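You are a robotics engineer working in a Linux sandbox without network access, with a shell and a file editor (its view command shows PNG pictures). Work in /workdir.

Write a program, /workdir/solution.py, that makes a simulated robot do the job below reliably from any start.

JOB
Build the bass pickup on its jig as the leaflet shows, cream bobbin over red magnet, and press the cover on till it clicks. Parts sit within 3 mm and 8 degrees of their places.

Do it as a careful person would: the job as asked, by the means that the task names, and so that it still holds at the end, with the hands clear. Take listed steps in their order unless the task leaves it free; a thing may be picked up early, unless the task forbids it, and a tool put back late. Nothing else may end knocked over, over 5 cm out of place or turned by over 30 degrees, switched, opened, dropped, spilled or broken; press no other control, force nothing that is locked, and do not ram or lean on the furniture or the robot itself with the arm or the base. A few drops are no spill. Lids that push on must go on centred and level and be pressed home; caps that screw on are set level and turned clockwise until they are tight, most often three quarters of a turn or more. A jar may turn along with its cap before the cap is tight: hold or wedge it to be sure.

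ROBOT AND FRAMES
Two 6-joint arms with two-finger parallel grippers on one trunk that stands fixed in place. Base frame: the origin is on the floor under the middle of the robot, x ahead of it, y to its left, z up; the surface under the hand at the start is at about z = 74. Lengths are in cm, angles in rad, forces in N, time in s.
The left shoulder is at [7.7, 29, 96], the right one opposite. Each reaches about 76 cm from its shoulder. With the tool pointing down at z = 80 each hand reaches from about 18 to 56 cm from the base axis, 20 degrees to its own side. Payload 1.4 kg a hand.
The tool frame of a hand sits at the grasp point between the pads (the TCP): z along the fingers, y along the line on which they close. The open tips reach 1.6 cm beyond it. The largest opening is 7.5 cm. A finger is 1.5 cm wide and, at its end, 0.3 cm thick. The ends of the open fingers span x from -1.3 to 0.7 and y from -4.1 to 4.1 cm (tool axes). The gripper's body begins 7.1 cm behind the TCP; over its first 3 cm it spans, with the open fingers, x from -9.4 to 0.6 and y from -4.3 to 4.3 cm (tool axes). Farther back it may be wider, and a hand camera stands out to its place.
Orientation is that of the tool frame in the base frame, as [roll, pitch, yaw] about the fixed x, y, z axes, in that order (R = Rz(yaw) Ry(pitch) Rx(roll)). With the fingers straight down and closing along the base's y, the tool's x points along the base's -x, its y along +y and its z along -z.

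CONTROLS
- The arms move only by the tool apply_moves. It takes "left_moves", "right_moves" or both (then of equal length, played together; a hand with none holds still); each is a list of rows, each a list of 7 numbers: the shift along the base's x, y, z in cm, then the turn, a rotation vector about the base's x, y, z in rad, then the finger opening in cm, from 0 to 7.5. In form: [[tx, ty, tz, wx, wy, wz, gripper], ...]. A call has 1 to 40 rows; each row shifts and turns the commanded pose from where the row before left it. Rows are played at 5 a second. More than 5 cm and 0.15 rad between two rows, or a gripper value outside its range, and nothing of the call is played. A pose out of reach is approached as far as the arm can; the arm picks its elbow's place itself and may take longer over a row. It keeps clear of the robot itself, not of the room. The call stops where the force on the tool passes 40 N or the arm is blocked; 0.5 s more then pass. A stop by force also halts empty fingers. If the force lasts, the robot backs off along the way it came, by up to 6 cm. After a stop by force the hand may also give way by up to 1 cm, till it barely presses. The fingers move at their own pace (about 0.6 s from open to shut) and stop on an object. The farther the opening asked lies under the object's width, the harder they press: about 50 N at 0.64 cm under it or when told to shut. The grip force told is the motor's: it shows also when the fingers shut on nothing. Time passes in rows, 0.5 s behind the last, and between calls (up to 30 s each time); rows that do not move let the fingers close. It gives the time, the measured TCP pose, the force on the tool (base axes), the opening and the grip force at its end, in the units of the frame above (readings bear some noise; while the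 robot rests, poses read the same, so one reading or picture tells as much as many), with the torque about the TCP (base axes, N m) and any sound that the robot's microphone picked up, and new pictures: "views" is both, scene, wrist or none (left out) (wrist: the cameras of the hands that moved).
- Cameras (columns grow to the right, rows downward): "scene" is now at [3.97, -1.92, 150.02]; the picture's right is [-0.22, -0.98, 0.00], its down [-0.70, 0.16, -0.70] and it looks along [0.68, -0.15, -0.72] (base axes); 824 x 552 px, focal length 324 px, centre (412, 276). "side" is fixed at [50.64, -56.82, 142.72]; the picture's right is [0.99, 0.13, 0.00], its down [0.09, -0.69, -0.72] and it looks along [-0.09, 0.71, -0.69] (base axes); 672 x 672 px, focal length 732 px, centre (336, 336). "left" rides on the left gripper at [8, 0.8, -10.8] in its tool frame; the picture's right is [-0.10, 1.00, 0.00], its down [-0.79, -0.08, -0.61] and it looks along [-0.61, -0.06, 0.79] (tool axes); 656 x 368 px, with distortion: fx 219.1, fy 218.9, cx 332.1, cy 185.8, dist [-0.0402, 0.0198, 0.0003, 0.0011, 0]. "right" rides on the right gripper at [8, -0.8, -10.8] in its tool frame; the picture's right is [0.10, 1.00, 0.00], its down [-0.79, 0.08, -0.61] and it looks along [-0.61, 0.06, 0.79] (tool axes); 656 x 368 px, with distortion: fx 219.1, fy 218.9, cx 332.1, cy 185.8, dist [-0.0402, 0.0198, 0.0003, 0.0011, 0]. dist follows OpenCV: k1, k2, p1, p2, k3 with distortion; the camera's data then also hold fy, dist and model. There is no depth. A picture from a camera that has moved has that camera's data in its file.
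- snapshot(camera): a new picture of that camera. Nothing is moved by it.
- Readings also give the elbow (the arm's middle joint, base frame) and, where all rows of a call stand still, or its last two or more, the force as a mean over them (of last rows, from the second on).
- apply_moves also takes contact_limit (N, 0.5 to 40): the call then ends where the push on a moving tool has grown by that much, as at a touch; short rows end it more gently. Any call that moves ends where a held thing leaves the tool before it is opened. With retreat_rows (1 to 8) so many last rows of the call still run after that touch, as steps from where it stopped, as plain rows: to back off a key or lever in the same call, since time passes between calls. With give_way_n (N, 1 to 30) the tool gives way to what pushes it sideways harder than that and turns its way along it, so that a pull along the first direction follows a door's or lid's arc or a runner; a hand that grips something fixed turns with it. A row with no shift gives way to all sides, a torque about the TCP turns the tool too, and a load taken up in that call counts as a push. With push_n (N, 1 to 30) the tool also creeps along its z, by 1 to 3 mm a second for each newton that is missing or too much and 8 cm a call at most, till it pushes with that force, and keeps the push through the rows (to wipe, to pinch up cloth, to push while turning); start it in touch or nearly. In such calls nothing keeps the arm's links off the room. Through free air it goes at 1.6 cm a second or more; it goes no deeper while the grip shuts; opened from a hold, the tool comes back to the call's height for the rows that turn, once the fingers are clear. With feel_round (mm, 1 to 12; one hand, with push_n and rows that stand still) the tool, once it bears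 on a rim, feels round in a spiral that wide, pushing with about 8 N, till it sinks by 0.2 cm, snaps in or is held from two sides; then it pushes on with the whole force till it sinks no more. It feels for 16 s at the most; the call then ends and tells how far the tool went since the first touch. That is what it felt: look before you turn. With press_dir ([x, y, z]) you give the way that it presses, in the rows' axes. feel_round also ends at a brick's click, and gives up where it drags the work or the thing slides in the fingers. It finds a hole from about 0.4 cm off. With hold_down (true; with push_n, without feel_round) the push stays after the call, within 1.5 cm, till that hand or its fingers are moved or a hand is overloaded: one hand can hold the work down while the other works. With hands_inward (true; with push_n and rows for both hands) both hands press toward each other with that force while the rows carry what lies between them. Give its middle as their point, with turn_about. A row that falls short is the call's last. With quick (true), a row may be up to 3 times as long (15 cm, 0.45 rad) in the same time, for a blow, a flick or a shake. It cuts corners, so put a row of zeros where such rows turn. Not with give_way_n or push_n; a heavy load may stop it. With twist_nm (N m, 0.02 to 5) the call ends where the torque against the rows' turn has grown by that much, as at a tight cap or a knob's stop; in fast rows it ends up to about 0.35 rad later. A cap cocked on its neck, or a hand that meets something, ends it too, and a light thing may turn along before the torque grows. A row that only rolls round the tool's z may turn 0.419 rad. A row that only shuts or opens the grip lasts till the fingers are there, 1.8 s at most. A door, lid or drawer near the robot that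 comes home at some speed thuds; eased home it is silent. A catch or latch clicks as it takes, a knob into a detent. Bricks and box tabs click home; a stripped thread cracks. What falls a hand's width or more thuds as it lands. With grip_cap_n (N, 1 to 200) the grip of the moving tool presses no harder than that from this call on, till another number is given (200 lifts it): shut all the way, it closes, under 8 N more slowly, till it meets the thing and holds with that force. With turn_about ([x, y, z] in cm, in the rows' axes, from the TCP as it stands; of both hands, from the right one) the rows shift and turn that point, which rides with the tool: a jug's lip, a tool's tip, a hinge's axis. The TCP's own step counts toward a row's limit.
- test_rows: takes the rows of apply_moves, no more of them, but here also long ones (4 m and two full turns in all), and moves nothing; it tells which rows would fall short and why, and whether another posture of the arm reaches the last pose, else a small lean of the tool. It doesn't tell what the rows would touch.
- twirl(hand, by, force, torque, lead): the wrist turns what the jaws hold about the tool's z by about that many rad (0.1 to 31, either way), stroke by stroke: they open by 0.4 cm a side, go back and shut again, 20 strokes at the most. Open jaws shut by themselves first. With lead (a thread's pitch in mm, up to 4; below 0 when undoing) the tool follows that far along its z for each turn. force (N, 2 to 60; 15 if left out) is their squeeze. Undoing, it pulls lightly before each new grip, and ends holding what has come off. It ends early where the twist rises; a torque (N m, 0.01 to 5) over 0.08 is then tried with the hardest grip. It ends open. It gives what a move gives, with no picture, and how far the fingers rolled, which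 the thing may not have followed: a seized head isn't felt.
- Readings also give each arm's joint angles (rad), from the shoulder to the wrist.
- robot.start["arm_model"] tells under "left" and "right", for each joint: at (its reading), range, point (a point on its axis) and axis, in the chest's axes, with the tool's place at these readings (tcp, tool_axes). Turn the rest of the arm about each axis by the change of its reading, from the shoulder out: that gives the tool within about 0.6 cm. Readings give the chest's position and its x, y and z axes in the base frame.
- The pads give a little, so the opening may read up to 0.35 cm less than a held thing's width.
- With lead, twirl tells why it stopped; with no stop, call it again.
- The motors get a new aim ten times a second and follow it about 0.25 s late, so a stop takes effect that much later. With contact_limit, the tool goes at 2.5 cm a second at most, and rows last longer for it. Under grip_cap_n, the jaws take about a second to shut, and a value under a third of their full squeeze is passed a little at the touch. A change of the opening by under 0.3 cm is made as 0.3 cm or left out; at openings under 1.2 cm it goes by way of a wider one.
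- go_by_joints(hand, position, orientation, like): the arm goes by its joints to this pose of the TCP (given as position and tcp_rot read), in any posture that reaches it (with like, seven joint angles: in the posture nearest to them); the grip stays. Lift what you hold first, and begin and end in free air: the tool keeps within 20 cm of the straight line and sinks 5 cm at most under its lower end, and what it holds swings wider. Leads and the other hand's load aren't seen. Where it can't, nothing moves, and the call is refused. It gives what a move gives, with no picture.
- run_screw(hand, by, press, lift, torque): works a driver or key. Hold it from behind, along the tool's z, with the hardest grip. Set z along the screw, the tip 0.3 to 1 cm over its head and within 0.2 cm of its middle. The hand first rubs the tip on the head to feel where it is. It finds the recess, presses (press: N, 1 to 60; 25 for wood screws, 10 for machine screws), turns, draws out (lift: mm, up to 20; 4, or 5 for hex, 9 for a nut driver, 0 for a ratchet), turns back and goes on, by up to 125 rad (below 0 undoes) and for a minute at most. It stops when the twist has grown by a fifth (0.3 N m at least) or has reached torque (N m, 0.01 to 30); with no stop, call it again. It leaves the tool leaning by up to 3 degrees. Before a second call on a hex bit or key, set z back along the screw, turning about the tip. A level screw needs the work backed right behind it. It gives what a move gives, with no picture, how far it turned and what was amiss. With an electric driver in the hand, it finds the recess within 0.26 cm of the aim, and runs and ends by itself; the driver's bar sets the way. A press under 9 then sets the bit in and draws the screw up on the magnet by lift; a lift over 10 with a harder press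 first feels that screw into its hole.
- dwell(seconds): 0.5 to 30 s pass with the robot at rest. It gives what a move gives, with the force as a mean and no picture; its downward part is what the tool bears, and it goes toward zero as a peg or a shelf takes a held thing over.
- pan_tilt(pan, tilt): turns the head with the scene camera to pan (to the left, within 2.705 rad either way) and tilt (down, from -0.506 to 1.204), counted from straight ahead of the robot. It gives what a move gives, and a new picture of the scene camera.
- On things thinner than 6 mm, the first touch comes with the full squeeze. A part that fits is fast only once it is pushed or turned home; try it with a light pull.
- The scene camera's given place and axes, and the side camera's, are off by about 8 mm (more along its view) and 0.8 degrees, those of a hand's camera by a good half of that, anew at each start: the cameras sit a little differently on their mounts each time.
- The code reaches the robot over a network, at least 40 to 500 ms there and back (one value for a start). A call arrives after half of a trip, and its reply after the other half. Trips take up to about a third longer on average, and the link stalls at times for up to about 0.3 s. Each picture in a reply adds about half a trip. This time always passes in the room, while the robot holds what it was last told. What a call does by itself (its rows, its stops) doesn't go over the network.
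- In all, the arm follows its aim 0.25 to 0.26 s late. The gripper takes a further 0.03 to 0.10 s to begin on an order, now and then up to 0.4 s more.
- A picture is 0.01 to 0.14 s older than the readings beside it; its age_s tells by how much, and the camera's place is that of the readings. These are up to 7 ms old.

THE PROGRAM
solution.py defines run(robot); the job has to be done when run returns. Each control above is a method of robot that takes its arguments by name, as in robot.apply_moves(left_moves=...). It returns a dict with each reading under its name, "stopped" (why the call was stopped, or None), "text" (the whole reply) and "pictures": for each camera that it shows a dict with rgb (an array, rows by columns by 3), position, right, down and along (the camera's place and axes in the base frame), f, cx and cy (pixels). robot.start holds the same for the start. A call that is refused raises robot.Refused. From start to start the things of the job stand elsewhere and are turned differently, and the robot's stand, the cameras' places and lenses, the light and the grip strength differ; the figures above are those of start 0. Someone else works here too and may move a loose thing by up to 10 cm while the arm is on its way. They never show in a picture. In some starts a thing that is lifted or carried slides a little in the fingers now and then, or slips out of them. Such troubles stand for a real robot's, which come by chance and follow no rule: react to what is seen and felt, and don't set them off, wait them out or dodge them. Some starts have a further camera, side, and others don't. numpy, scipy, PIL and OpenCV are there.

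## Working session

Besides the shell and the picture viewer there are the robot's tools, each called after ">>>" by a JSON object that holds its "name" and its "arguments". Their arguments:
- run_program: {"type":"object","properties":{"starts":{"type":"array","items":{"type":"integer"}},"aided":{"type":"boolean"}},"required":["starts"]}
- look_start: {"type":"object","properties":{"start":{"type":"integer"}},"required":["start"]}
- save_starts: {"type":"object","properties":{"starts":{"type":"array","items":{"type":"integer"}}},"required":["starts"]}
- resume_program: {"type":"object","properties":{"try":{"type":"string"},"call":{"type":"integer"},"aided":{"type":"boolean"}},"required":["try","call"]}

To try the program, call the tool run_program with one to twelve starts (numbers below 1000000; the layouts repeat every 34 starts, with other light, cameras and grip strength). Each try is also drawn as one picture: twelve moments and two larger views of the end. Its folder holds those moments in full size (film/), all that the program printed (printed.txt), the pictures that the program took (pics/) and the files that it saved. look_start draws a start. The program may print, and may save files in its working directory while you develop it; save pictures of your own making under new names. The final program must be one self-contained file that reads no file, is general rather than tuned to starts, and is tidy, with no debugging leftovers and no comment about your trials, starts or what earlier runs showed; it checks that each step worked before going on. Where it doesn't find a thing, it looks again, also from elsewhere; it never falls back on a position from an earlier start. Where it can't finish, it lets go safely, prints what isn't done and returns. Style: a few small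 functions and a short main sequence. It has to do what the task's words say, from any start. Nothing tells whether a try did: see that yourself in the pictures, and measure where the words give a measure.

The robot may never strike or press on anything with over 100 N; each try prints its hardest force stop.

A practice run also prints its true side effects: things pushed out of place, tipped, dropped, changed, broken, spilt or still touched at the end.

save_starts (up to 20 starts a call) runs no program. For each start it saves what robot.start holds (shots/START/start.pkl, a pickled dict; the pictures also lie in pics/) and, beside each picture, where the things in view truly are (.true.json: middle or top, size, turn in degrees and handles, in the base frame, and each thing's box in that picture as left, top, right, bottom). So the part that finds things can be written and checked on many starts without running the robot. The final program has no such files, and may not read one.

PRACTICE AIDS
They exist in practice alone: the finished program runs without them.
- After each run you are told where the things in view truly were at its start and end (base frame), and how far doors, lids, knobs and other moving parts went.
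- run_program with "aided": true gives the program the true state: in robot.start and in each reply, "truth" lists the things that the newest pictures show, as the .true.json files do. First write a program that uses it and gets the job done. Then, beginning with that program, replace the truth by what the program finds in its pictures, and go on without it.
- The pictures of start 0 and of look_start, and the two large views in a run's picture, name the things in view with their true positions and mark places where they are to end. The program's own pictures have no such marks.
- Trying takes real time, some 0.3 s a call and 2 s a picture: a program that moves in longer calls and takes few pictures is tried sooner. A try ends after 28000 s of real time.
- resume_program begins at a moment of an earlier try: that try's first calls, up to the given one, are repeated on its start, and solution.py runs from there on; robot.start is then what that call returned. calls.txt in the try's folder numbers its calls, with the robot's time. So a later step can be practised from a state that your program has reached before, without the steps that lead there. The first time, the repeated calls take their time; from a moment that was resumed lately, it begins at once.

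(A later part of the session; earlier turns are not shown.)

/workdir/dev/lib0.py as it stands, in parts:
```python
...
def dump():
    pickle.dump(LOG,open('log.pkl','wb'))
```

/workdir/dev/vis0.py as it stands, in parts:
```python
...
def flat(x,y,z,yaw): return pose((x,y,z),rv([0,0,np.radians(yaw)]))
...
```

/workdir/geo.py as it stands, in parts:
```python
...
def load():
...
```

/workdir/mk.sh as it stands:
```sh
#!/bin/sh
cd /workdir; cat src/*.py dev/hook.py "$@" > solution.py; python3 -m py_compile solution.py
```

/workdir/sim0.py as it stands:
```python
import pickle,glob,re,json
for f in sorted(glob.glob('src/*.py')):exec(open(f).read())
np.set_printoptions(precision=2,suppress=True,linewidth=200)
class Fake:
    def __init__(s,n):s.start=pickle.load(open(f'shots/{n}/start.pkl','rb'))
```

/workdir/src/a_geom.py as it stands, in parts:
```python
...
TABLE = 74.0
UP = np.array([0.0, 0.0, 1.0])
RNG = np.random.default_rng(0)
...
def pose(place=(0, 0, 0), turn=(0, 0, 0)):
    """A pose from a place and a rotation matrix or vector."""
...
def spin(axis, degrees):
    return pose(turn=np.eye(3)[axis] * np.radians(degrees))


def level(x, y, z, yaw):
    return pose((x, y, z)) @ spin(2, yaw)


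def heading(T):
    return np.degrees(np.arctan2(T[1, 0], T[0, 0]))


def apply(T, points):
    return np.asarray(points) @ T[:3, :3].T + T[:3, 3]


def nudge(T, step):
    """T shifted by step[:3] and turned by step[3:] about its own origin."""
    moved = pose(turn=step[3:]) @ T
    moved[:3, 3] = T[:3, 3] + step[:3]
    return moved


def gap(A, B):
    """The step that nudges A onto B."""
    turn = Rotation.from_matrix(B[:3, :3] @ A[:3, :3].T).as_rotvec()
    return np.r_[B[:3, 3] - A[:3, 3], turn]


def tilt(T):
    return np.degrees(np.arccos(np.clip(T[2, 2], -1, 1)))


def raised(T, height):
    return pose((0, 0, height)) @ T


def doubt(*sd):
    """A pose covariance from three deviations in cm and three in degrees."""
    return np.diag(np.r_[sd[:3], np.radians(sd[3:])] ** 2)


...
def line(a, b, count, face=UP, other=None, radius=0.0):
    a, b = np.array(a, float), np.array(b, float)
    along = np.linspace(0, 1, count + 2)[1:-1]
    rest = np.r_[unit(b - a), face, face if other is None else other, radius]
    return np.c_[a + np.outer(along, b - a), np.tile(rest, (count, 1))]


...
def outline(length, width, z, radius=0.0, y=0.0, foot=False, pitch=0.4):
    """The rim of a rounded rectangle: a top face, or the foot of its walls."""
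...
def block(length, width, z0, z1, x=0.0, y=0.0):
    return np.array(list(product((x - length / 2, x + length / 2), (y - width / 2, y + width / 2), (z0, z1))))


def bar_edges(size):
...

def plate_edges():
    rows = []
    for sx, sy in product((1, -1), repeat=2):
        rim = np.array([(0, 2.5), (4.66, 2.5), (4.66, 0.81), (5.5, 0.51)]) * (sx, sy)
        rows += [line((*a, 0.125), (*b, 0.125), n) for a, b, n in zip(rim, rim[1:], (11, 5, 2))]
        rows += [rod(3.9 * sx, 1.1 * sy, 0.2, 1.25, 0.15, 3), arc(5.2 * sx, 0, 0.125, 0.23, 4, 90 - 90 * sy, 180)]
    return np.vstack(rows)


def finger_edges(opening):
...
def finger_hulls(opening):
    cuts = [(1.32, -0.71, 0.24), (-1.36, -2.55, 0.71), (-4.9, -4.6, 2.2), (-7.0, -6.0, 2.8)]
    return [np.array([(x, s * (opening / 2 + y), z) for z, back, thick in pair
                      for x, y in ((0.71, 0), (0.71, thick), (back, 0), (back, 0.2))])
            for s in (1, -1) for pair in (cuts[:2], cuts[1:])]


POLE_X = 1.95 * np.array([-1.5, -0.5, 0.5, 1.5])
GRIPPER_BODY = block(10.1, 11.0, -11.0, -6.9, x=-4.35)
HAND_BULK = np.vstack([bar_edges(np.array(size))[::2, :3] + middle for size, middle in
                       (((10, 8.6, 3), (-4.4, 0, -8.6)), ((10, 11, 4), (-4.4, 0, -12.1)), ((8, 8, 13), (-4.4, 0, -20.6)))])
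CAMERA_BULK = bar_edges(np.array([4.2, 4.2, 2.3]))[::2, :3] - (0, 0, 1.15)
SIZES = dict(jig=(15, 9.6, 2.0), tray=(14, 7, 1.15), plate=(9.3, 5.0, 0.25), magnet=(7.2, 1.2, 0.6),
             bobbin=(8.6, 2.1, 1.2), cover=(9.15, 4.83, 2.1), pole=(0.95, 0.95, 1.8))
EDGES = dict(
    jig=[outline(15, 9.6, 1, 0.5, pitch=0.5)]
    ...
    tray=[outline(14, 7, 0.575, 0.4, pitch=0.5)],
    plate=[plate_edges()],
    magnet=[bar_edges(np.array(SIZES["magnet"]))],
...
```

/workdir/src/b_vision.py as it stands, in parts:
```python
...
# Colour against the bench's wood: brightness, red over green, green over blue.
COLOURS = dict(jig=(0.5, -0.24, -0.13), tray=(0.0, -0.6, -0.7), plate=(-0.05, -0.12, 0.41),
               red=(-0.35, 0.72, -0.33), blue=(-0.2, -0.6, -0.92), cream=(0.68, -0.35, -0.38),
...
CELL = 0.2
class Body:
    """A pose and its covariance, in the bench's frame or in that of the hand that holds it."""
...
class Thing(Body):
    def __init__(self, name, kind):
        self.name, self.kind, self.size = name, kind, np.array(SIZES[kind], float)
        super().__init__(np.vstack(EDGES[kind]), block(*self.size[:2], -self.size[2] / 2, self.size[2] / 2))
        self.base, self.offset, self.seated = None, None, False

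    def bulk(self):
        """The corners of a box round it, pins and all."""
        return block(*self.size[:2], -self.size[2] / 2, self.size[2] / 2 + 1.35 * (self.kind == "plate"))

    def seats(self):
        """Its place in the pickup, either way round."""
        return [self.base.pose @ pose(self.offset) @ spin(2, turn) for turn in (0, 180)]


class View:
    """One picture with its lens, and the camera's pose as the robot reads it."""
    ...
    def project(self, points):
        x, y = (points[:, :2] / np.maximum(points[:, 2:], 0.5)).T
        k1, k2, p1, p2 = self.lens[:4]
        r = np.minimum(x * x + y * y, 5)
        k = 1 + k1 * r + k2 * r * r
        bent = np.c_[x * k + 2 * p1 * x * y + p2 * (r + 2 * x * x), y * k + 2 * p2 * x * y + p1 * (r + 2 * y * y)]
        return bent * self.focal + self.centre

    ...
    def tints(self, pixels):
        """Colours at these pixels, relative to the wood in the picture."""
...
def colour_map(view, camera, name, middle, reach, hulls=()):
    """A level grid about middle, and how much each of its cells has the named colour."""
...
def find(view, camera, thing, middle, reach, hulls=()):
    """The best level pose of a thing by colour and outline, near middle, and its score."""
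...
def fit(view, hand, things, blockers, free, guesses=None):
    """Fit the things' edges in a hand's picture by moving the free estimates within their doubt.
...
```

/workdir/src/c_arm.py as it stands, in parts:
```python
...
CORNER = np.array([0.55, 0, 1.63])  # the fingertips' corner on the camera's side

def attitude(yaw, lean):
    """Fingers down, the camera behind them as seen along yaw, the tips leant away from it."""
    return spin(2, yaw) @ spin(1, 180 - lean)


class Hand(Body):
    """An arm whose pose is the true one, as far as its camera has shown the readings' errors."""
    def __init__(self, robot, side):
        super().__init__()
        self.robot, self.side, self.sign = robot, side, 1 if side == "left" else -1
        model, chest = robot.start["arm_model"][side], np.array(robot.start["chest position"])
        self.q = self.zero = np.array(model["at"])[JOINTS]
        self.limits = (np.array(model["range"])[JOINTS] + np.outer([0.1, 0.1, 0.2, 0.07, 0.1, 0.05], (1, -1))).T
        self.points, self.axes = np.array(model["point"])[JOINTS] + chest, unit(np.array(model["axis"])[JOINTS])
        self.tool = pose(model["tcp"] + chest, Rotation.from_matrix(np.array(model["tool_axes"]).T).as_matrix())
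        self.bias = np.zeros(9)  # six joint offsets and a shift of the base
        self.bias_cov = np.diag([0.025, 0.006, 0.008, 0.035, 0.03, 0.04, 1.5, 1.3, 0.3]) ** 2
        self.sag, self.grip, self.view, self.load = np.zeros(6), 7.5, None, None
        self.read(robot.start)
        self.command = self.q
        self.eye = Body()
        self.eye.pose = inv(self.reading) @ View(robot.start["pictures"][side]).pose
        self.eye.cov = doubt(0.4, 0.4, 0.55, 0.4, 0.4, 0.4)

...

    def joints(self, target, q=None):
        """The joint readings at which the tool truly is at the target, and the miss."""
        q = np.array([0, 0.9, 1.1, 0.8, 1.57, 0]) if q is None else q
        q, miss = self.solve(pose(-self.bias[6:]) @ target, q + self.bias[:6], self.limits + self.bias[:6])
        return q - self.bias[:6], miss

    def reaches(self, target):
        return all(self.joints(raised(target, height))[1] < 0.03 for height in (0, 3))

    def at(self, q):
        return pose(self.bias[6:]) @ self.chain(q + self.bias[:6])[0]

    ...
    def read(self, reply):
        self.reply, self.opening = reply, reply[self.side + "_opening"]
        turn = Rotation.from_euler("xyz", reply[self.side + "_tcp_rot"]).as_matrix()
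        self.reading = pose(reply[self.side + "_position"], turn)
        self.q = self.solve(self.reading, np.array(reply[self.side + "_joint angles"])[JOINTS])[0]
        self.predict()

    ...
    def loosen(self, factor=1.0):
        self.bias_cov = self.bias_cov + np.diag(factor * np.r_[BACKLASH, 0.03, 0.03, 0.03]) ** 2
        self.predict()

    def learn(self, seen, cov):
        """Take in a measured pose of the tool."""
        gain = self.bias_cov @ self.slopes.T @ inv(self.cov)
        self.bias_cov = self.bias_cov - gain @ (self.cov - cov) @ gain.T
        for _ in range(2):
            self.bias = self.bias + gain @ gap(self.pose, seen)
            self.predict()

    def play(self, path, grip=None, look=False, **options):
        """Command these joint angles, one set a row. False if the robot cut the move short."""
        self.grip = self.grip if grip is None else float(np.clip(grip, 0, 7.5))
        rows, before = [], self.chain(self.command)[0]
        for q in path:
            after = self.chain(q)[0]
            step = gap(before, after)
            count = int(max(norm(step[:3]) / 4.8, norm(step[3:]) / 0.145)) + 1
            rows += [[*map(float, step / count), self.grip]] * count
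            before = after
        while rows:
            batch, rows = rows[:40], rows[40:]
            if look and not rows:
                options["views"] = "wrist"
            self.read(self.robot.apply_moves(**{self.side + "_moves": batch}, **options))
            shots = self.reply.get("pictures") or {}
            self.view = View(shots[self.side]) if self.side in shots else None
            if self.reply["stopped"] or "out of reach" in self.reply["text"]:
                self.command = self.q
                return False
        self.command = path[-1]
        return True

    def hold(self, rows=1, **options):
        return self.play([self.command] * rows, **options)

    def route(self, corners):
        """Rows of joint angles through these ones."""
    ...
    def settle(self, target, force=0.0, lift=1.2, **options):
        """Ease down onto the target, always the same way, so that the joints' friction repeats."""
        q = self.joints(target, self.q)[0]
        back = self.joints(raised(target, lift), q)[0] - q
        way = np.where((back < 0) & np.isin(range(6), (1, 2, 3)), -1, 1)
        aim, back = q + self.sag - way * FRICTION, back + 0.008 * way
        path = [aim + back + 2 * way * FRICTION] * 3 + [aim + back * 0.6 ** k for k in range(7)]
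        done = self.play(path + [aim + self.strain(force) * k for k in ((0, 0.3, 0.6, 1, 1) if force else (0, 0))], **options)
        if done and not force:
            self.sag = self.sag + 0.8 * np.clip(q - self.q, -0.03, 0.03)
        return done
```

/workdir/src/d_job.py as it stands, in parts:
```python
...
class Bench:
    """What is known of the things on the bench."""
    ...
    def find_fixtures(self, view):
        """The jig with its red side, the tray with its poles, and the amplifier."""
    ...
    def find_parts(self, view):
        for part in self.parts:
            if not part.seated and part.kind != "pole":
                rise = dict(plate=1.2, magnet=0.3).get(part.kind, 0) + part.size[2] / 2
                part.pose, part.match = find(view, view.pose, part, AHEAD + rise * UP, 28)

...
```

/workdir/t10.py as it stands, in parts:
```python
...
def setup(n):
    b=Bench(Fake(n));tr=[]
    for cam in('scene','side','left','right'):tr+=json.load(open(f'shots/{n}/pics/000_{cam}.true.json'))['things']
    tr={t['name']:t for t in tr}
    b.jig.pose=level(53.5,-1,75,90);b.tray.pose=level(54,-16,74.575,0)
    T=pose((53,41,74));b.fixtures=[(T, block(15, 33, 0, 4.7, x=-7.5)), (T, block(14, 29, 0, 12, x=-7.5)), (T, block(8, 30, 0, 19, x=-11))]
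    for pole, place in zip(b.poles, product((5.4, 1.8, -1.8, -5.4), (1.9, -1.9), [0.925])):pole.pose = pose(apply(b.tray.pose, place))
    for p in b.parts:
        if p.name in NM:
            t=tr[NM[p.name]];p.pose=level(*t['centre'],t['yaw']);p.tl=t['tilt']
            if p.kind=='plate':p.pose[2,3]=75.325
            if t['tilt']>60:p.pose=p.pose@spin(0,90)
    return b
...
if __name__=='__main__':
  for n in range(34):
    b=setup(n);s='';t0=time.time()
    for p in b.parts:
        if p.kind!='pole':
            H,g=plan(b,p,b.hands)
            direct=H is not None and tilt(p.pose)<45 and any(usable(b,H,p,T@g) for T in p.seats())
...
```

View /workdir/m0.png

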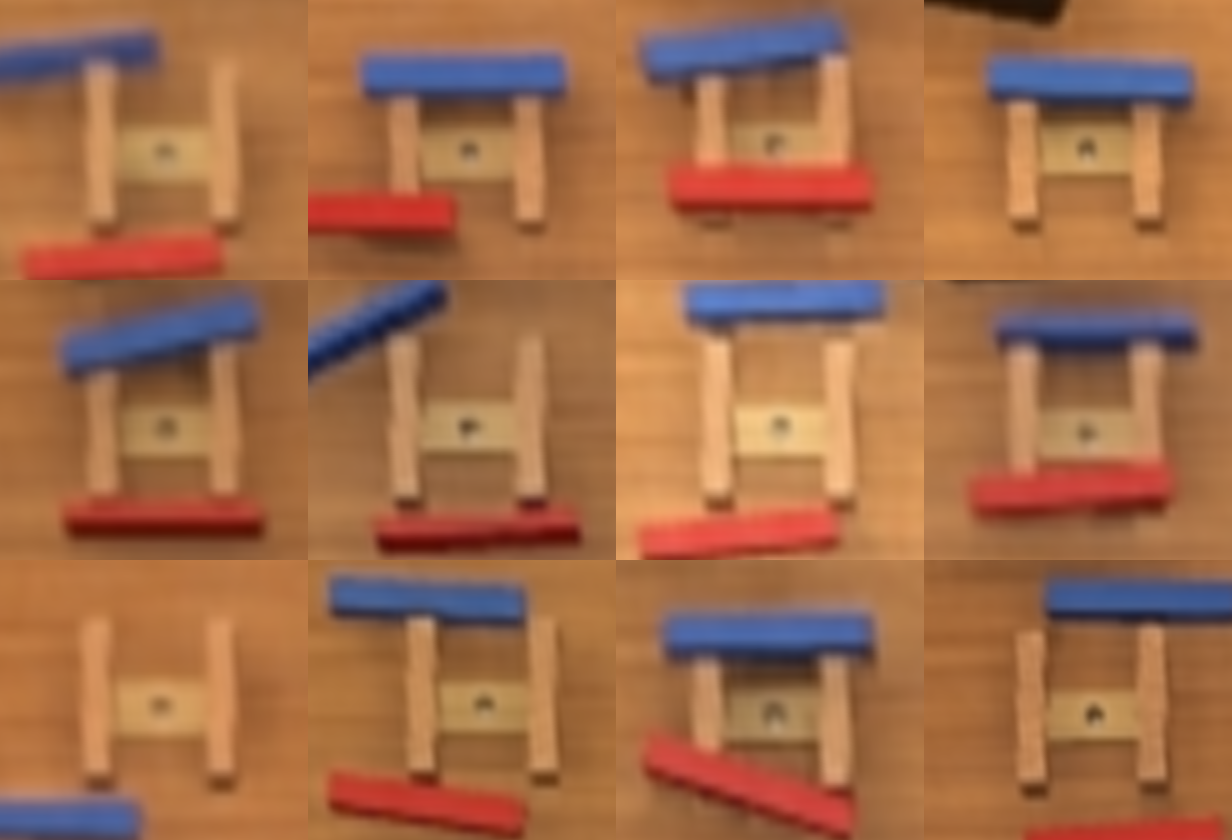

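```bash
cd /workdir; python3 - <<'E'
p='src/a_geom.py';s=open(p).read()
s=s.replace("tray=(14, 7, 1.15), plate","tray=(14, 7, 1.15), rest=(3.5, 2.0, 0.3), plate")
s=s.replace("    plate=[plate_edges()],","    rest=[outline(5.9, 0.95, 0.75, y=y)[:, [1, 0, 2, 4, 3, 5, 6, 7, 8, 9, 10, 11, 12]] for y in (2.2, -2.2)],\n    plate=[plate_edges()],")
open(p,'w').write(s)
p='src/b_vision.py';s=open(p).read()
s=s.replace("tray=(0.0, -0.6, -0.7), plate","tray=(0.0, -0.6, -0.7), rest=(0.22, -0.19, -0.07), plate")
open(p,'w').write(s)
E
cat > t13.py <<'E'
exec(open('sim0.py').read())
from PIL import Image
for p in sorted(glob.glob('runs/008_start*/pics/*_scene.png')):
    if '/000_' in p:continue
    j=json.load(open(p[:-3]+'json'));j['rgb']=np.array(Image.open(p).convert('RGB'));v=View(j)
    b=Bench(Fake(0));b.find_fixtures(v);b.find_parts(v);J=b.jig.pose[:3,3]-(53.5,-1,75)
    hulls=[apply(inv(v.pose)@t.pose,t.hull*1.15) for t in(b.jig,)]
    T,sc=find(v,v.pose,Thing('rest','rest'),AHEAD+.15*UP,25,hulls)
    print(p[5:16],T[:2,3]-J[:2],round(heading(T)),round(sc,2),heading(b.jig.pose),b.fixtures[0][0][:2,3]-J[:2],[round(t.match,2) for t in [b.jig,b.tray]+b.parts if t.match])
E
python3 t13.py | sed 's/np.float64//g'
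```

```text
008_start0/ [52.9 13.4] 93 0.45 90.0 [52.9 41.2] [(0.77), (0.8), (0.71), (0.77), (0.69), (0.75), (0.69), (0.64)]
008_start15 [52.9 15.4] 87 0.56 90.0 [53.1 41. ] [(0.76), (0.77), (0.69), (0.75), (0.76), (0.76), (0.7), (0.73)]
008_start16 [53.7 13.6] 87 0.48 90.0 [53.3 41.8] [(0.72), (0.78), (0.68), (0.76), (0.7), (0.75), (0.65), (0.69)]
008_start22 [53.1 13.4] 93 0.53 90.0 [53.1 41.4] [(0.8), (0.81), (0.68), (0.85), (0.74), (0.73), (0.66), (0.72)]
008_start26 [53.1 13.4] 93 0.51 90.0 [53.1 41.2] [(0.8), (0.81), (0.7), (0.52), (0.7), (0.76), (0.65), (0.74)]
008_start28 [53.1 13.4] 87 0.43 90.0 [53.5 41.2] [(0.72), (0.79), (0.64), (0.52), (0.68), (0.72), (0.63), (0.7)]
008_start29 [53.1 13.4] 93 0.41 90.0 [53.3 41.4] [(0.75), (0.8), (0.68), (0.76), (0.75), (0.71), (0.65), (0.73)]
008_start3/ [53.1 13.6] 93 0.53 90.0 [52.9 41.2] [(0.76), (0.8), (0.71), (0.77), (0.66), (0.75), (0.69), (0.72)]
008_start30 [53.1 13.6] 87 0.45 90.0 [53.3 40.8] [(0.71), (0.78), (0.67), (0.82), (0.75), (0.73), (0.67), (0.68)]
008_start31 [53.1 13. ] 87 0.46 90.0 [53.5 40.8] [(0.83), (0.83), (0.73), (0.78), (0.76), (0.75), (0.59), (0.68)]
008_start32 [52.9 13.6] 93 0.59 90.0 [52.9 42. ] [(0.55), (0.62), (0.57), (0.75), (0.74), (0.68), (0.62), (0.7)]
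008_start6/ [52.9 13.2] 87 0.44 90.0 [52.9 41. ] [(0.83), (0.82), (0.75), (0.83), (0.78), (0.73), (0.66), (0.67)]
```

```bash
cd /workdir; for c in "0.2, -0.3, -0.02" "0.2, -0.36, 0.0"; do sed -i -E "s/rest=\([-0-9., ]+\), plate=\(-0.05/rest=($c), plate=(-0.05/" src/b_vision.py; python3 t13.py | cut -c1-34 | tr '\n' ';'; echo; done
```

```text
008_start0/ [52.9 14. ] 87 0.44 90;008_start15 [52.9 14.4] 93 0.47 90;008_start16 [53.7 14. ] 81 0.22 90;008_start22 [53.1 14.2] 93 0.43 90;008_start26 [52.9 13.8] 87 0.43 90;008_start28 [53.1 14.2] 87 0.38 90;008_start29 [53.1 14. ] 93 0.4 90.;008_start3/ [53.1 14. ] 87 0.34 90;008_start30 [53.1 14.2] 87 0.44 90;008_start31 [53.1 13.6] 87 0.37 90;008_start32 [52.9 14.2] 93 0.37 90;008_start6/ [52.9 13.8] 93 0.48 90;
008_start0/ [52.9 14. ] 87 0.25 90;008_start15 [52.9 14.4] 93 0.28 90;008_start16 [53.7 14. ] 81 0.11 90;008_start22 [53.1 14.2] 93 0.24 90;008_start26 [52.9 13.8] 87 0.25 90;008_start28 [53.1 14.2] 87 0.22 90;008_start29 [53.1 14. ] 93 0.23 90;008_start3/ [53.1 14.2] 93 0.19 90;008_start30 [53.1 14.2] 87 0.25 90;008_start31 [53.1 13.6] 87 0.21 90;008_start32 [52.9 14.2] 93 0.21 90;008_start6/ [52.9 13.8] 93 0.29 90;
```

```bash
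cd /workdir; sed -i -E "s/rest=\([-0-9., ]+\), plate=\(-0.05/rest=(0.2, -0.3, -0.02), plate=(-0.05/" src/b_vision.py
python3 - <<'E'
p='src/a_geom.py';s=open(p).read()
s=s.replace("    rest=[outline(5.9, 0.95, 0.75, y=y)[:, [1, 0, 2, 4, 3, 5, 6, 7, 8, 9, 10, 11, 12]] for y in (2.2, -2.2)],\n",
"    rest=[line((x, -2.9, 0.75), (x, 2.9, 0.75), 14) for x in (2.68, 1.72, -1.72, -2.68)]\n    + [line((-1.7, y, 0.15), (1.7, y, 0.15), 8) for y in (1, -1)],\n")
s=s.replace('''def plate_edges():''','''def frame_points(*size):
    return bar_edges(np.array(size))[:, :3]


def plate_edges():''')
a=s.index('HAND_BULK');b=s.index('SIZES =')
s=s[:a]+'''HAND_BULK = np.vstack([frame_points(10, width, height)[::2] - (4.4, 0, back)
                       for width, height, back in ((8.6, 3, 8.6), (11, 4, 12.1), (8, 13, 20.6))])
CAMERA_BULK = frame_points(4.2, 4.2, 2.3)[::2] - (0, 0, 1.15)
'''+s[b:]
s=s.replace('''POLE_X =''','''def finger_points(opening):
    return np.vstack([np.linspace(hull[i], hull[j], 12) for hull in finger_hulls(opening)
                      for i, j in ((0, 4), (1, 5), (2, 6), (0, 2), (1, 3))])


POLE_X =''')
s=s.replace('''EDGES = dict(''','''BOXES = dict(plate=[block(9.3, 5, -0.125, 0.125), block(8.1, 2.5, 0, 1.5)],
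             rest=[block(0.95, 5.9, -0.15, 0.75, x=x) for x in (2.2, -2.2)],
             amplifier=[block(14.2, 32, 0, 5.8, x=-7.1), block(6, 28, 0, 11.8, x=-3.5), block(7, 29.4, 0, 17.5, x=-10.2)])
EDGES = dict(''')
open(p,'w').write(s)
p='src/b_vision.py';s=open(p).read()
a=s.index('        self.base, self.offset');b=s.index('    def seats')
s=s[:a]+'''        self.boxes = BOXES.get(kind, [self.hull])
        self.base, self.offset, self.seated = None, None, False

'''+s[b:]
s=s.replace("self.base.pose @ pose(self.offset) @ spin","self.base.pose @ self.offset @ spin")
open(p,'w').write(s)
p='src/c_arm.py';s=open(p).read()
s=s.replace('''

def attitude(''','''

class Mishap(Exception):
    """A step did not go as planned."""


def attitude(''')
s=s.replace("np.outer([0.1, 0.1, 0.2, 0.07, 0.1, 0.05], (1, -1))","np.outer([0.1, 0.1, 0.2, 0.09, 0.1, 0.05], (1, -1))")
s=s.replace('''    def joints(self, target, q=None):''','''    def joints(self, target, q=None, margin=0.0):''')
s=s.replace('''q + self.bias[:6], self.limits + self.bias[:6])''','''q + self.bias[:6],
                             self.limits + self.bias[:6] + [[margin], [-margin]])''')
s=s.replace('''    def reaches(self, target):
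        return all(self.joints(raised(target, height))[1] < 0.03 for height in (0, 3))''','''    def reaches(self, target, margin):
        return all(self.joints(raised(target, height), margin=margin)[1] < 0.03 for height in (0, 2.5))''')
s=s.replace(''' one set a row. False if the robot cut the move short."""''',''' one set a row."""''')
s=s.replace('''                return False
        self.command = path[-1]
        return True
''','''                raise Mishap(self.reply["stopped"] or "out of reach")
        self.command = path[-1]
''')
s=s.replace("return self.play(","self.play(").replace("done = self.play(","self.play(").replace("if done and not force","if not force").replace("        return done\n","")
open(p,'w').write(s)
E
cat > src/d_job.py <<'E'


# ------------------------------------------------------------------- bench

AHEAD = np.array([46, 3, TABLE])
FAINT = 0.33  # the least share of a thing's edges that must show in a picture
LIES = dict(magnet=[(0.3, 0), (0.75, 0), (1.2, 0), (0.6, 90), (1.5, 90), (0.5, 26), (0.5, -26)])


def distance(points, T, corners):
    """How far the nearest point stays outside the box with these corners at pose T."""
    local = apply(inv(T), points)
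    return np.maximum(corners.min(0) - local, local - corners.max(0)).max(1).min()


class Bench:
    """What is known of the things on the bench."""

    def __init__(self, robot):
        self.robot = robot
        self.hands = Hand(robot, "left"), Hand(robot, "right")
        self.jig, self.tray, self.rest = (Thing(name, name) for name in ("jig", "tray", "rest"))
        self.parts, self.amplifier = [], []
        plate = self.add("plate", "plate", self.jig, 0, 0, 1.125)
        self.add("red", "magnet", plate, 0, 1.1, 0.425)
        self.add("blue", "magnet", plate, 0, -1.1, 0.425)
        cream = self.add("cream", "bobbin", plate, 0, 1.1, 1.325)
        black = self.add("black", "bobbin", plate, 0, -1.1, 1.325)
        self.poles = [self.add("pole", "pole", bobbin, x, 0, 0.3, -65) for bobbin in (black, cream) for x in POLE_X[::-1]]
        self.add("cover", "cover", plate, 0, 0, 1.175)
        self.things = [self.jig, self.tray, self.rest] + self.parts

    def add(self, name, kind, base, x, y, z, yaw=0):
        part = Thing(name, kind)
        part.base, part.offset = base, level(x, y, z, yaw)
        self.parts.append(part)
        return part

    def room(self, points, without=None):
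        """How far these points stay from the table and all that stands on it."""
        boxes = [(t.pose, box) for t in self.things if not t.holder and t is not without for box in t.boxes]
        return min(points[:, 2].min() - TABLE, *(distance(points, *box) for box in boxes + self.amplifier))

    def travel(self, hand, target, **options):
        """Go to the target by the lowest way that is clear."""
        start, goal = hand.command - hand.sag, hand.joints(target)[0]
        loads = [apply(t.pose, frame_points(*t.size)) for t in self.parts if t.holder is hand]
        points = np.vstack([hand.bulk(), finger_points(hand.opening), *loads])
        ways, low = [], min(hand.pose[2, 3], target[2, 3])
        for height in low + np.array([0, 1.5, 3, 5, 8, 12, 17, 22]):
            tops = [hand.joints(raised(hand.at(q), max(height - hand.at(q)[2, 3], 0)), q)[0] for q in (start, goal)]
            clear = min(self.room(apply(hand.at(q), points)) for q in np.linspace(*tops, 30))
            ways.append((clear, hand.route([start, *tops, goal, goal])))
            if clear > min(1.2 + 0.06 * norm(gap(hand.pose, target)[:3]), 3):
                break
        hand.play(max(ways, key=lambda way: way[0])[1] + hand.sag, **options)

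    def park(self, *hands):
        """Out of the head camera's way, and high over everything."""
        for hand in hands:
            rest = pose((24, 34 * hand.sign, 102)) @ attitude(0, 0)
            if norm(hand.pose[:3, 3] - rest[:3, 3]) > 4:
                self.travel(hand, rest)

    def overview(self, pan=0.0, tilt=1.0):
        self.park(*self.hands)
        return View(self.robot.pan_tilt(pan=pan, tilt=tilt)["pictures"]["scene"])

    def find_fixtures(self, view):
        """The jig with its red side, the tray with its poles, the magnets' rest and the amplifier."""
        hulls = []
        for thing in self.jig, self.tray, self.rest:
            thing.pose, thing.match = find(view, view.pose, thing, AHEAD + thing.size[2] / 2 * UP, 28, hulls)
            hulls.append(apply(inv(view.pose) @ thing.pose, 1.15 * thing.hull))
        labels = apply(inv(view.pose) @ self.jig.pose, [(x, y, 1) for y in (3.7, -3.7) for x in np.linspace(-1.5, 1.5, 9)])
        redness = view.tints(view.project(labels).reshape(2, -1, 2))[..., 1].mean(1)
        self.jig.pose = self.jig.pose @ spin(2, 180 * (redness[1] > redness[0]))
        sockets = apply(self.tray.pose, list(product((5.4, 1.8, -1.8, -5.4), (1.9, -1.9), [0.925])))
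        for pole, socket in zip(self.poles, sorted(sockets, key=lambda p: 2 * p[0] + p[1])):
            pole.pose = level(*socket, heading(self.jig.pose @ pole.offset))
        grid, alike = colour_map(view, view.pose, "amplifier", AHEAD + 5 * UP, 45)
        red = cv2.morphologyEx(np.uint8((alike > 0.6) & (grid[..., 0] < 66)), cv2.MORPH_OPEN, np.ones((4, 4)))
        _, blobs, stats, _ = cv2.connectedComponentsWithStats(red)
        if len(stats) > 1 and stats[1:, 4].max() * CELL ** 2 > 20:
            chassis = grid[blobs == 1 + stats[1:, 4].argmax()]
            end = chassis[abs(chassis[:, 1]).argmin(), 1]
            self.amplifier = [(pose((chassis[:, 0].max(), end + np.copysign(16, end), TABLE)), box) for box in BOXES["amplifier"]]

    def find_parts(self, view):
        for part in self.parts:
            if not part.seated and part.kind != "pole":
                rise = dict(plate=1.2, magnet=0.3).get(part.kind, 0) + part.size[2] / 2
                part.pose, part.match = find(view, view.pose, part, AHEAD + rise * UP, 28)

    def blockers(self, hand):
        return [Body(hull=hull, holder=hand) for hull in finger_hulls(hand.opening) + [GRIPPER_BODY]]

    def look(self, hand, thing, cov, others=(), guess=None):
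        """Measure the hand and the thing in the hand's newest picture.

        The thing is sought within cov of its pose, then at the other pairs of pose and covariance.
        """
        if hand.view is None:
            hand.hold(look=True)
        hand.loosen()
        things = list(dict.fromkeys([self.jig, *(t for t in self.things if t.seated), thing]))
        blockers = self.blockers(hand) + [t for t in self.things if t.holder in (None, hand)]
        base = [thing.base] if thing.holder and thing.base is not self.jig else []
        before, trials = thing.pose, []
        for thing.pose, thing.cov in [(before, cov), *others]:
            found = fit(hand.view, hand, things, blockers, [hand, thing, *base], None if guess is None else {thing: guess})
            overall = sum(t.match * t.seen for t in things) / max(sum(t.seen for t in things), 1)
            trials.append((thing.match - 0.04 * bool(trials), thing.match, overall, found))
        _, thing.match, overall, found = max(trials, key=lambda trial: trial[0])
        thing.pose = found[thing][0] if thing.match > FAINT else before
        if overall > FAINT:
            hand.learn(*found[hand])
            for part in base:
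                part.pose = found[part][0]
        return thing.match > FAINT

    def spot(self, hand, thing, reach=11):
        """Look for a thing that may have been moved, and may lie at any height or on its side."""
        if thing.kind == "pole":
            return self.look(hand, thing, doubt(0.1, 0.1, 0.03, 1, 1, 0))
        camera = hand.pose @ hand.eye.pose
        hulls = [apply(inv(hand.eye.pose), b.hull) for b in self.blockers(hand)]
        guess, score = find(hand.view, camera, thing, thing.pose[:3, 3], reach, hulls)
        if score < 0.25:
            return False
        guess = guess @ spin(2, 180 * (guess[:3, 0] @ thing.pose[:3, 0] < 0))
        if thing in (self.jig, self.tray):
            return self.look(hand, thing, (thing is self.tray) * doubt(0.5, 0.5, 0, 0, 0, 3), guess=guess)
        sight = guess[:3, 3] - camera[:3, 3]
        cov = doubt(0.4, 0.4, 0.3, *[8 if thing.kind == "magnet" else 1] * 2, 4)
        lies = [(pose(sight * (TABLE + z - guess[2, 3]) / sight[2]) @ guess @ spin(0, roll), cov)
                for z, roll in LIES.get(thing.kind, [])]
        thing.pose = guess
        return self.look(hand, thing, cov, lies)

    def calibrate(self, hand):
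        """Find how the camera sits on the hand from the fingers, and the hand's errors from the jig."""
        self.travel(hand, pose(self.jig.pose[:3, 3] + (-6, 6 * hand.sign, 13)) @ attitude(-10 * hand.sign, 15))
        hand.hold(look=True)
        fingers = Body(finger_edges(hand.opening), holder=hand)
        hand.eye.pose = fit(hand.view, hand, [fingers], [], [hand.eye])[hand.eye][0]
        return self.spot(hand, self.jig, 8)
E
cat > src/e_work.py <<'E'


# ---------------------------------------------------------------- planning

GRIP_DEPTH = dict(plate=0.55, magnet=0.42, bobbin=0.42, pole=0.55, cover=1.0)
ENTRY = dict(plate=0.95, magnet=0.2, bobbin=0.75, pole=1.2, cover=1.8)  # how high a part that misses comes to rest


def upright(part):
    """The roll that brings the part's z nearest to up, and its size in the rolled axes."""
    roll = max((spin(0, angle) for angle in (0, 90, 180, 270)), key=lambda turn: (part.pose @ turn)[2, 2])
    return roll, abs(roll[:3, :3].T @ part.size)


def span(part):
    """The opening at which the fingers go round the part."""
    return upright(part)[1][1] + 1.0


def grasps(part, askew=False):
    """Poses of the tool in the part's frame, the best first."""
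    roll, size = upright(part)
    offsets = [0] if part.kind == "pole" else [0, 0.6, -0.6, 1.2, -1.2, 1.8, -1.8] + [2.6, -2.6] * askew
    slants = [(0, 0)] + askew * [(s * a, t * b) for a, b in ((0, 12), (20, 12), (0, 24)) for s in (1, -1)[:1 + bool(a)] for t in (1, -1)]
    options = sorted(product((0, 180), range(-10, 50, 5), offsets, slants),
                     key=lambda o: abs(o[1] - 28) / 12 + abs(o[2]) + abs(o[3][0]) / 6 + abs(o[3][1]) / 4)
    return [roll @ spin(2, turn) @ pose((along, 0, size[2] / 2 - GRIP_DEPTH[part.kind])) @ spin(0, cant)
            @ attitude(skew, lean) @ pose(-CORNER) for turn, lean, along, (skew, cant) in options]


def usable(bench, hand, part, tool, margin=0.025):
    """Whether the hand can be at this pose, clear of all but the part."""
    return bench.room(apply(tool, hand.bulk()), part) > 0.8 and hand.reaches(tool, margin)


def spare_places(bench, part):
    """Free places on the table before the jig; a part on its edge is set down aslant, to fall flat."""
    margin = frame_points(part.size[0] + 3, part.size[1] + 5, 0.1)
    spots = [bench.jig.pose @ pose((y, x, part.size[2] / 2 - 1)) for x, y in product((17, 21, 13, 25), (2, -4, -10, 8))]
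    free = [T for T in spots if bench.room(apply(raised(T, 0.3), margin), part) > 0.25]
    on_edge = part.holder.opening < part.size[1] - 0.35 if part.holder else tilt(part.pose) > 45
    lies = [pose((0, 0, 0.4)) @ spin(0, roll) for roll in (48, -48, 132, -132)] if on_edge else [np.eye(4)]
    return [T @ spin(2, turn) @ lie for T in free[:3] for turn in (0, 180) for lie in lies]


def plan(bench, part, hands):
    """A hand and a grasp that bring the part to its seat or, failing that, to a spare place."""
    ways = [(part.seats(), False)] * bool(tilt(part.pose) < 45) + [(spare_places(bench, part), True)] * (part.kind != "cover")
    fingers = finger_points(span(part))
    for goals, askew in ways:
        for grasp, hand in product(grasps(part, askew and part.kind == "magnet"), hands):
            tool = part.pose @ grasp
            if (bench.room(apply(raised(tool, 0.1), fingers), part) > 0.15 and usable(bench, hand, part, tool)
                    and any(usable(bench, hand, part, T @ grasp) for T in goals)):
                return hand, grasp
    return None, None


# ---------------------------------------------------------------- handling

SNUG = doubt(0.05, 0.03, 0.05, 0.5, 1.0, 0.5)
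SLID = doubt(0.35, 0.04, 0.35, 0.7, 6.0, 0.7)


def misfit(part):
    """How far the part is from its seat: sideways, the height of its highest corner, and its turn."""
    T = part.holder.pose @ part.pose if part.holder else part.pose
    seat = max(part.seats(), key=lambda S: S[:3, 0] @ T[:3, 0])
    moved = apply(T, part.hull) - apply(seat, part.hull)
    return norm(gap(seat, T)[:2]), moved[:, 2].max(), np.degrees(norm(gap(seat, T)[3:]))


def check_grip(bench, hand, part):
    """Measure how the part sits between the fingers."""
    if hand.opening < part.size[1:].min() * 0.5 or hand.view is None:
        raise Mishap("it is not in the hand")
    usual = part.match
    bench.look(hand, part, SNUG, [(part.pose, SLID)])
    if part.match < 0.75 * usual:
        steps = RNG.multivariate_normal(np.zeros(6), np.diag([0.6, 0, 0.6, 0, 0.25, 0]) ** 2, 14)
        bench.look(hand, part, SNUG, [(nudge(part.pose, step), SLID) for step in steps])


def approach(bench, part):
    """Hover over the part, measure it, and choose the hand and the grasp."""
    hands = bench.hands
    for _ in range(3):
        hand, grasp = plan(bench, part, hands)
        if hand is None:
            raise Mishap("no grasp reaches it")
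        hover = raised(part.pose @ grasp, 3.5)
        if len(hands) == 1 and norm(gap(hand.pose, hover) * (1, 1, 1, 5, 5, 5)) < 3:
            return hand, grasp
        bench.park(*(h for h in bench.hands if h is not hand))
        bench.travel(hand, hover, grip=span(part), look=True)
        if part.kind == "magnet":
            bench.look(hand, bench.rest, doubt(0.4, 0.4, 0, 0, 0, 3))
        if not bench.spot(hand, part):
            raise Mishap("it is not where it was seen")
        hands = [hand]
    raise Mishap("it does not stay put")


def pick(bench, part):
    hand, grasp = approach(bench, part)
    hand.settle(raised(part.pose @ grasp, GRIP_DEPTH[part.kind] + 0.7), grip=span(part), look=True)
    if not bench.look(hand, part, doubt(0.1, 0.1, 0.1, 2, 2, 1.5)):
        raise Mishap("it is not where it was seen")
    for _ in range(5):
        hand.settle(part.pose @ grasp, lift=0.8)
        miss = gap(part.pose @ grasp, hand.pose)
        if abs(miss[2]) < 0.09 and norm(miss[:2]) < 0.2:
            break
    part.pose, part.holder = inv(hand.pose) @ part.pose, hand
    part.pose[1, 3] = 0
    hand.hold(4, grip=0)
    hand.rise(2.2, look=True)
    check_grip(bench, hand, part)
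    return hand


def release(hand, part, opening):
    """Take the strain off the arm, open the fingers and draw them up."""
    part.pose, part.holder = hand.pose @ part.pose, None
    hand.play([hand.q + hand.sag] * 2)
    hand.hold(2, grip=opening)
    hand.rise(2.5, look=True)


def put_aside(bench, hand, part):
    places = [T for T in spare_places(bench, part) if usable(bench, hand, part, T @ inv(part.pose), 0)]
    if not places:
        raise Mishap("no place to set it down")
    tool = min(places, key=lambda T: tilt(T @ inv(part.pose) @ spin(0, 180))) @ inv(part.pose)
    bench.travel(hand, raised(tool, 2.5))
    hand.settle(raised(tool, 0.2), force=1.5)
    release(hand, part, hand.opening + 1.5)


def insert(bench, hand, part):
    """Land the part on its place again and again, till it slips in. False if it never does."""
    sides = [k for k, T in enumerate(part.seats()) if usable(bench, hand, part, T @ inv(part.pose), 0)]
    if not sides:
        return False

    def aim(height, stray=(0, 0)):
        return pose((*stray, height)) @ part.seats()[sides[0]] @ inv(part.pose)

    entry = ENTRY[part.kind]
    bench.travel(hand, aim(entry + 2.2), look=True)
    check_grip(bench, hand, part)
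    for attempt in range(12):
        stray = RNG.normal(0, 0.012 * attempt, 2)
        hand.settle(aim(entry + 0.6, stray), look=attempt == 0)
        if attempt == 0:
            check_grip(bench, hand, part)
        hand.settle(aim(entry - 0.2, stray), force=2, look=True)
        check_grip(bench, hand, part)
        aside, height, _ = misfit(part)
        if aside < 0.2 and height < max(entry - 0.22, 0.2):
            return True
    hand.rise(2)
    return False


def press(bench, hand, part, force):
    """Push on the part's middle with the shut fingertips."""
    tool = next(T for T in (raised(part.pose @ g, GRIP_DEPTH[part.kind]) for g in grasps(part)) if usable(bench, hand, part, T))
    hand.settle(raised(tool, 1), grip=0)
    hand.settle(tool, force=force)
    hand.play([hand.q + hand.sag] * 2)
    hand.rise(2.5, look=True)


def is_seated(bench, hand, part):
    if not bench.look(hand, part, doubt(0.1, 0.1, 0.25, 3, 3, 1.5)):
        return False
    aside, height, turn = misfit(part)
    return aside < 0.25 and abs(height) < 0.2 and (turn < 5 or part.kind == "pole")


def fasten(part):
    """From now on the part is a landmark."""
    seat = part.seats()[0]
    yaw = heading(seat) + (heading(part.pose) - heading(seat) + 90) % 180 - 90
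    part.pose, part.cov, part.seated = level(*part.pose[:2, 3], seat[2, 3], yaw), doubt(0.03, 0.03, 0, 0, 0, 0.3), True


def install(bench, part):
    for attempt in range(6):
        try:
            hand = pick(bench, part)
            if not insert(bench, hand, part):
                put_aside(bench, hand, part)
                continue
            release(hand, part, hand.opening + 0.65)
            if not is_seated(bench, hand, part):
                press(bench, hand, part, 6 if part.kind != "cover" else 20)
            if is_seated(bench, hand, part):
                fasten(part)
                return True
        except Mishap as mishap:
            print(part.name, mishap)
            return False
    return False


def run(robot):
    bench = Bench(robot)
    view = bench.overview()
    bench.find_fixtures(view)
    bench.find_parts(view)
    for hand in bench.hands:
        bench.park(*(h for h in bench.hands if h is not hand))
        bench.calibrate(hand)
    before = bench.tray.pose
    bench.tray.seated = bench.spot(hand, bench.tray, 5)
    for pole in bench.poles:
        pole.pose = bench.tray.pose @ inv(before) @ pole.pose
    for part in bench.parts:
        if not install(bench, part):
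            break
    bench.park(*bench.hands)
E
cat > dev/hook.py <<'E'


# ---- development hooks
import pickle, time, sys, copy, builtins
np.set_printoptions(precision=2, suppress=True, linewidth=200)
TRACE = open("trace.txt", "w", buffering=1)
DEG = np.array([1, 1, 1, 57.3, 57.3, 57.3])
CALLS = [0, 0.0]
NPIC = dict(left=0, right=0, scene=0)
def say(*a): builtins.print(f"[{CALLS[0]} {CALLS[1]:.0f}s]", *a, file=TRACE)
def print(*a): say("PRINT", *a); builtins.print(*a)
class Spy:
    def __init__(s, r): s.r = r; s.start = r.start; s.Refused = r.Refused; s.truth = {}
    def __getattr__(s, n):
        def f(**k):
            o = getattr(s.r, n)(**k); CALLS[0] += 1; CALLS[1] = o.get("time", CALLS[1])
            odd = [l for l in o["text"].split("\n") if not l.startswith(("time:", "left", "right", "chest", "head pan", "stops so far"))]
            if o["stopped"] or odd: say("  !", n, o["stopped"], " | ".join(odd)[:400])
            for c in o.get("pictures") or {}: NPIC[c] = NPIC.get(c, 0) + 1
            if "truth" in o and o.get("pictures"): pickle.dump((CALLS[0], o["truth"]), open("truth.pkl", "ab"))
            return o
        return f
def off(part):
    T = part.holder.pose @ part.pose if part.holder else part.pose
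    return gap(max(part.seats(), key=lambda S: S[:3, 0] @ T[:3, 0]), T) * DEG
def snap(b, hand):
    return dict(hand=(hand.pose, hand.cov), eye=(hand.eye.pose, hand.eye.cov), opening=hand.opening, bias=hand.bias, q=hand.q,
                things=[(t.name, t.kind, t.pose, t.cov, t.holder and t.holder.side, t.seated) for t in b.things])
_look = Bench.look
def look(b, hand, thing, *a, **k):
    if hand.view is None: hand.hold(look=True)
    before, p0, h0 = snap(b, hand), thing.pose, hand.pose
    r = _look(b, hand, thing, *a, **k)
    pickle.dump(dict(call=CALLS[0], side=hand.side, pic=NPIC[hand.side], thing=b.things.index(thing), before=before, after=snap(b, hand), args=(a, k)), open("fits.pkl", "ab"))
    near = thing.base is not None and (thing.base.seated or thing.base is b.jig) and norm(off(thing)[:2]) < 2
    say(f"  look {hand.side[0]} {thing.name}{'*' if thing.holder else ''} {thing.match:.2f}/{thing.seen} jig {b.jig.match:.2f}/{b.jig.seen} dh {norm(gap(h0, hand.pose)[:3]):.2f} d{gap(p0, thing.pose) * DEG}",
        f"OFF{off(thing)} F{hand.reply[hand.side + '_wrist_force']}" if near else "" if thing.holder else f"at{thing.pose[:3, 3]} {heading(thing.pose):.0f} {tilt(thing.pose):.0f}")
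    return r
Bench.look = look
def traced(name, show=lambda r, *a: r):
    f = globals()[name]
    def g(*a, **k):
        try: r = f(*a, **k)
        except Mishap as e: say(name, "MISHAP", e); raise
        say(name, next((x.name for x in a if isinstance(x, Thing)), ""), show(r, *a))
        return r
    globals()[name] = g
def showplan(r, b, part, *a):
    H, g = r
    if H is None: return None
    T = part.pose @ g
    return f"{H.side} tilt {180 - tilt(T):.0f} yaw {np.degrees(np.arctan2(-T[0, 1], T[1, 1])):.0f} at {apply(g, CORNER)}"
traced("plan", showplan)
traced("pick", lambda H, b, part: f"open {H.opening} corner {apply(inv(part.pose), CORNER)}")
for n in "put_aside insert press is_seated install".split(): traced(n)
_run = run
def run(robot):
    t0 = time.process_time()
    try: _run(Spy(robot))
    except Exception:
        import traceback; say(traceback.format_exc()); raise
    finally: say("END cpu", round(time.process_time() - t0), "pics", NPIC)
E
python3 - <<'E'
p='t10.py';s=open(p).read()
a=s.index("    T=pose((53,41");b=s.index("    for p in b.parts:")
s=s[:a]+'''    b.amplifier=[(pose((52.5,41,74)),x) for x in BOXES['amplifier']];b.rest.pose=level(52.7,14.25,74.15,90)
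    for pole, place in zip(b.poles, product((-5.4, -1.8, 1.8, 5.4), (-1.9, 1.9), [0.925])):pole.pose = level(*apply(b.tray.pose, place),25)
'''+s[b:]
s=s.replace("if p.kind!='pole':\n            H","if p.kind in('magnet','cover') or n==0:\n            H").replace("range(34)","range(int(sys.argv[1]),34,2)")
open(p,'w').write(s)
E
(python3 t10.py 0 > /tmp/a0 &  python3 t10.py 1 > /tmp/a1; wait); sort -n /tmp/a0 /tmp/a1
```

```text
0  pla r30/0.0/90 red l20/-1.8/94* blu l35/0.0/-84 cre l30/0.0/-107 bla r30/0.0/77 pol r30/0.0/25 pol r30/0.0/25 pol r30/0.0/25 pol r30/0.0/25 pol r30/0.0/25 pol r30/0.0/25 pol r30/0.0/25 pol r30/0.0/25 cov NONE* 3
1  red l15/0.0/97* blu l35/0.0/-92 cov l45/0.0/-88 1
2  red l30/1.2/85 blu l35/0.0/-92 cov NONE* 2
3  red l15/0.0/94* blu l30/0.0/-90* cov l45/0.0/-83 2
4  red l15/0.0/91* blu l35/0.0/-89 cov NONE* 3
5  red l25/-1.2/90 blu l35/0.0/-88 cov l40/0.0/-74 1
6  red r35/0.6/94* blu l35/0.0/-92 cov NONE* 2
7  red l15/0.0/93* blu l15/0.0/95* cov NONE* 6
8  red l25/-1.2/90 blu l35/0.0/-90 cov l30/0.0/-69 0
9  red l25/0.0/86 blu l35/-1.2/-91 cov NONE* 2
10  red l25/-1.8/92* blu l30/0.0/-99* cov NONE* 4
11  red l25/1.2/-96 blu l25/0.0/-81* cov NONE* 3
12  red l15/0.0/94* blu l35/0.0/-93 cov NONE* 4
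13  red r30/1.2/88 blu l35/-1.2/-83 cov NONE* 2
14  red l20/0.0/91* blu l35/0.0/-89 cov l45/-1.8/-68 4
15  red l30/0.0/82 blu l35/0.0/-90 cov NONE* 2
16  red l25/-1.2/90 blu l5/-0.6/-74* cov NONE* 4
17  red l5/0.0/95* blu l35/0.0/-94 cov NONE* 3
18  red l25/0.0/87 blu l35/1.2/-90 cov l45/0.0/-76 1
19  red l30/0.0/80 blu l35/0.0/-95 cov NONE* 2
20  red l25/0.0/87* blu l35/0.6/-88 cov l45/0.0/-83 1
21  red l20/0.0/90* blu l35/0.0/-90 cov NONE* 3
22  red l30/0.0/-97 blu l35/0.0/-92 cov NONE* 2
23  red l15/0.0/90* blu l35/-0.6/-88 cov NONE* 3
24  red l15/-1.8/96* blu l35/0.0/-93 cov NONE* 3
25  red l15/0.0/92* blu l35/0.0/-90 cov NONE* 4
26  red l20/0.0/90* blu l10/0.6/-78* cov NONE* 4
27  red l30/0.0/89 blu l35/0.0/-90 cov NONE* 2
28  red l10/0.0/93* blu l13/-0.6/-63* cov NONE* 6
29  red l15/-1.8/96* blu l30/0.0/-88* cov NONE* 3
30  red l30/0.0/-82 blu l30/0.6/89 cov l45/0.0/-59 1
31  red l30/1.2/82 blu l30/-1.8/-93 cov NONE* 2
32  red l30/0.0/77 blu l35/0.0/-90 cov NONE* 2
33  red l25/0.0/89 blu l35/0.0/-85 cov NONE* 2
```

```bash
cd /workdir; sed -i 's/np.outer(\[0.1, 0.1, 0.2, 0.09, 0.1, 0.05\]/np.outer([0.1, 0.1, 0.2, 0.07, 0.1, 0.05]/' src/c_arm.py
sed -i 's/def usable(bench, hand, part, tool, margin=0.025)/def usable(bench, hand, part, tool, margin=0.0)/; s/any(usable(bench, hand, part, T @ grasp) for T in goals)/any(usable(bench, hand, part, T @ grasp, 0.04) for T in goals)/; s/inv(part.pose), 0)/inv(part.pose))/' src/e_work.py; ./mk.sh; wc -l solution.py
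```

```text
984 solution.py
```

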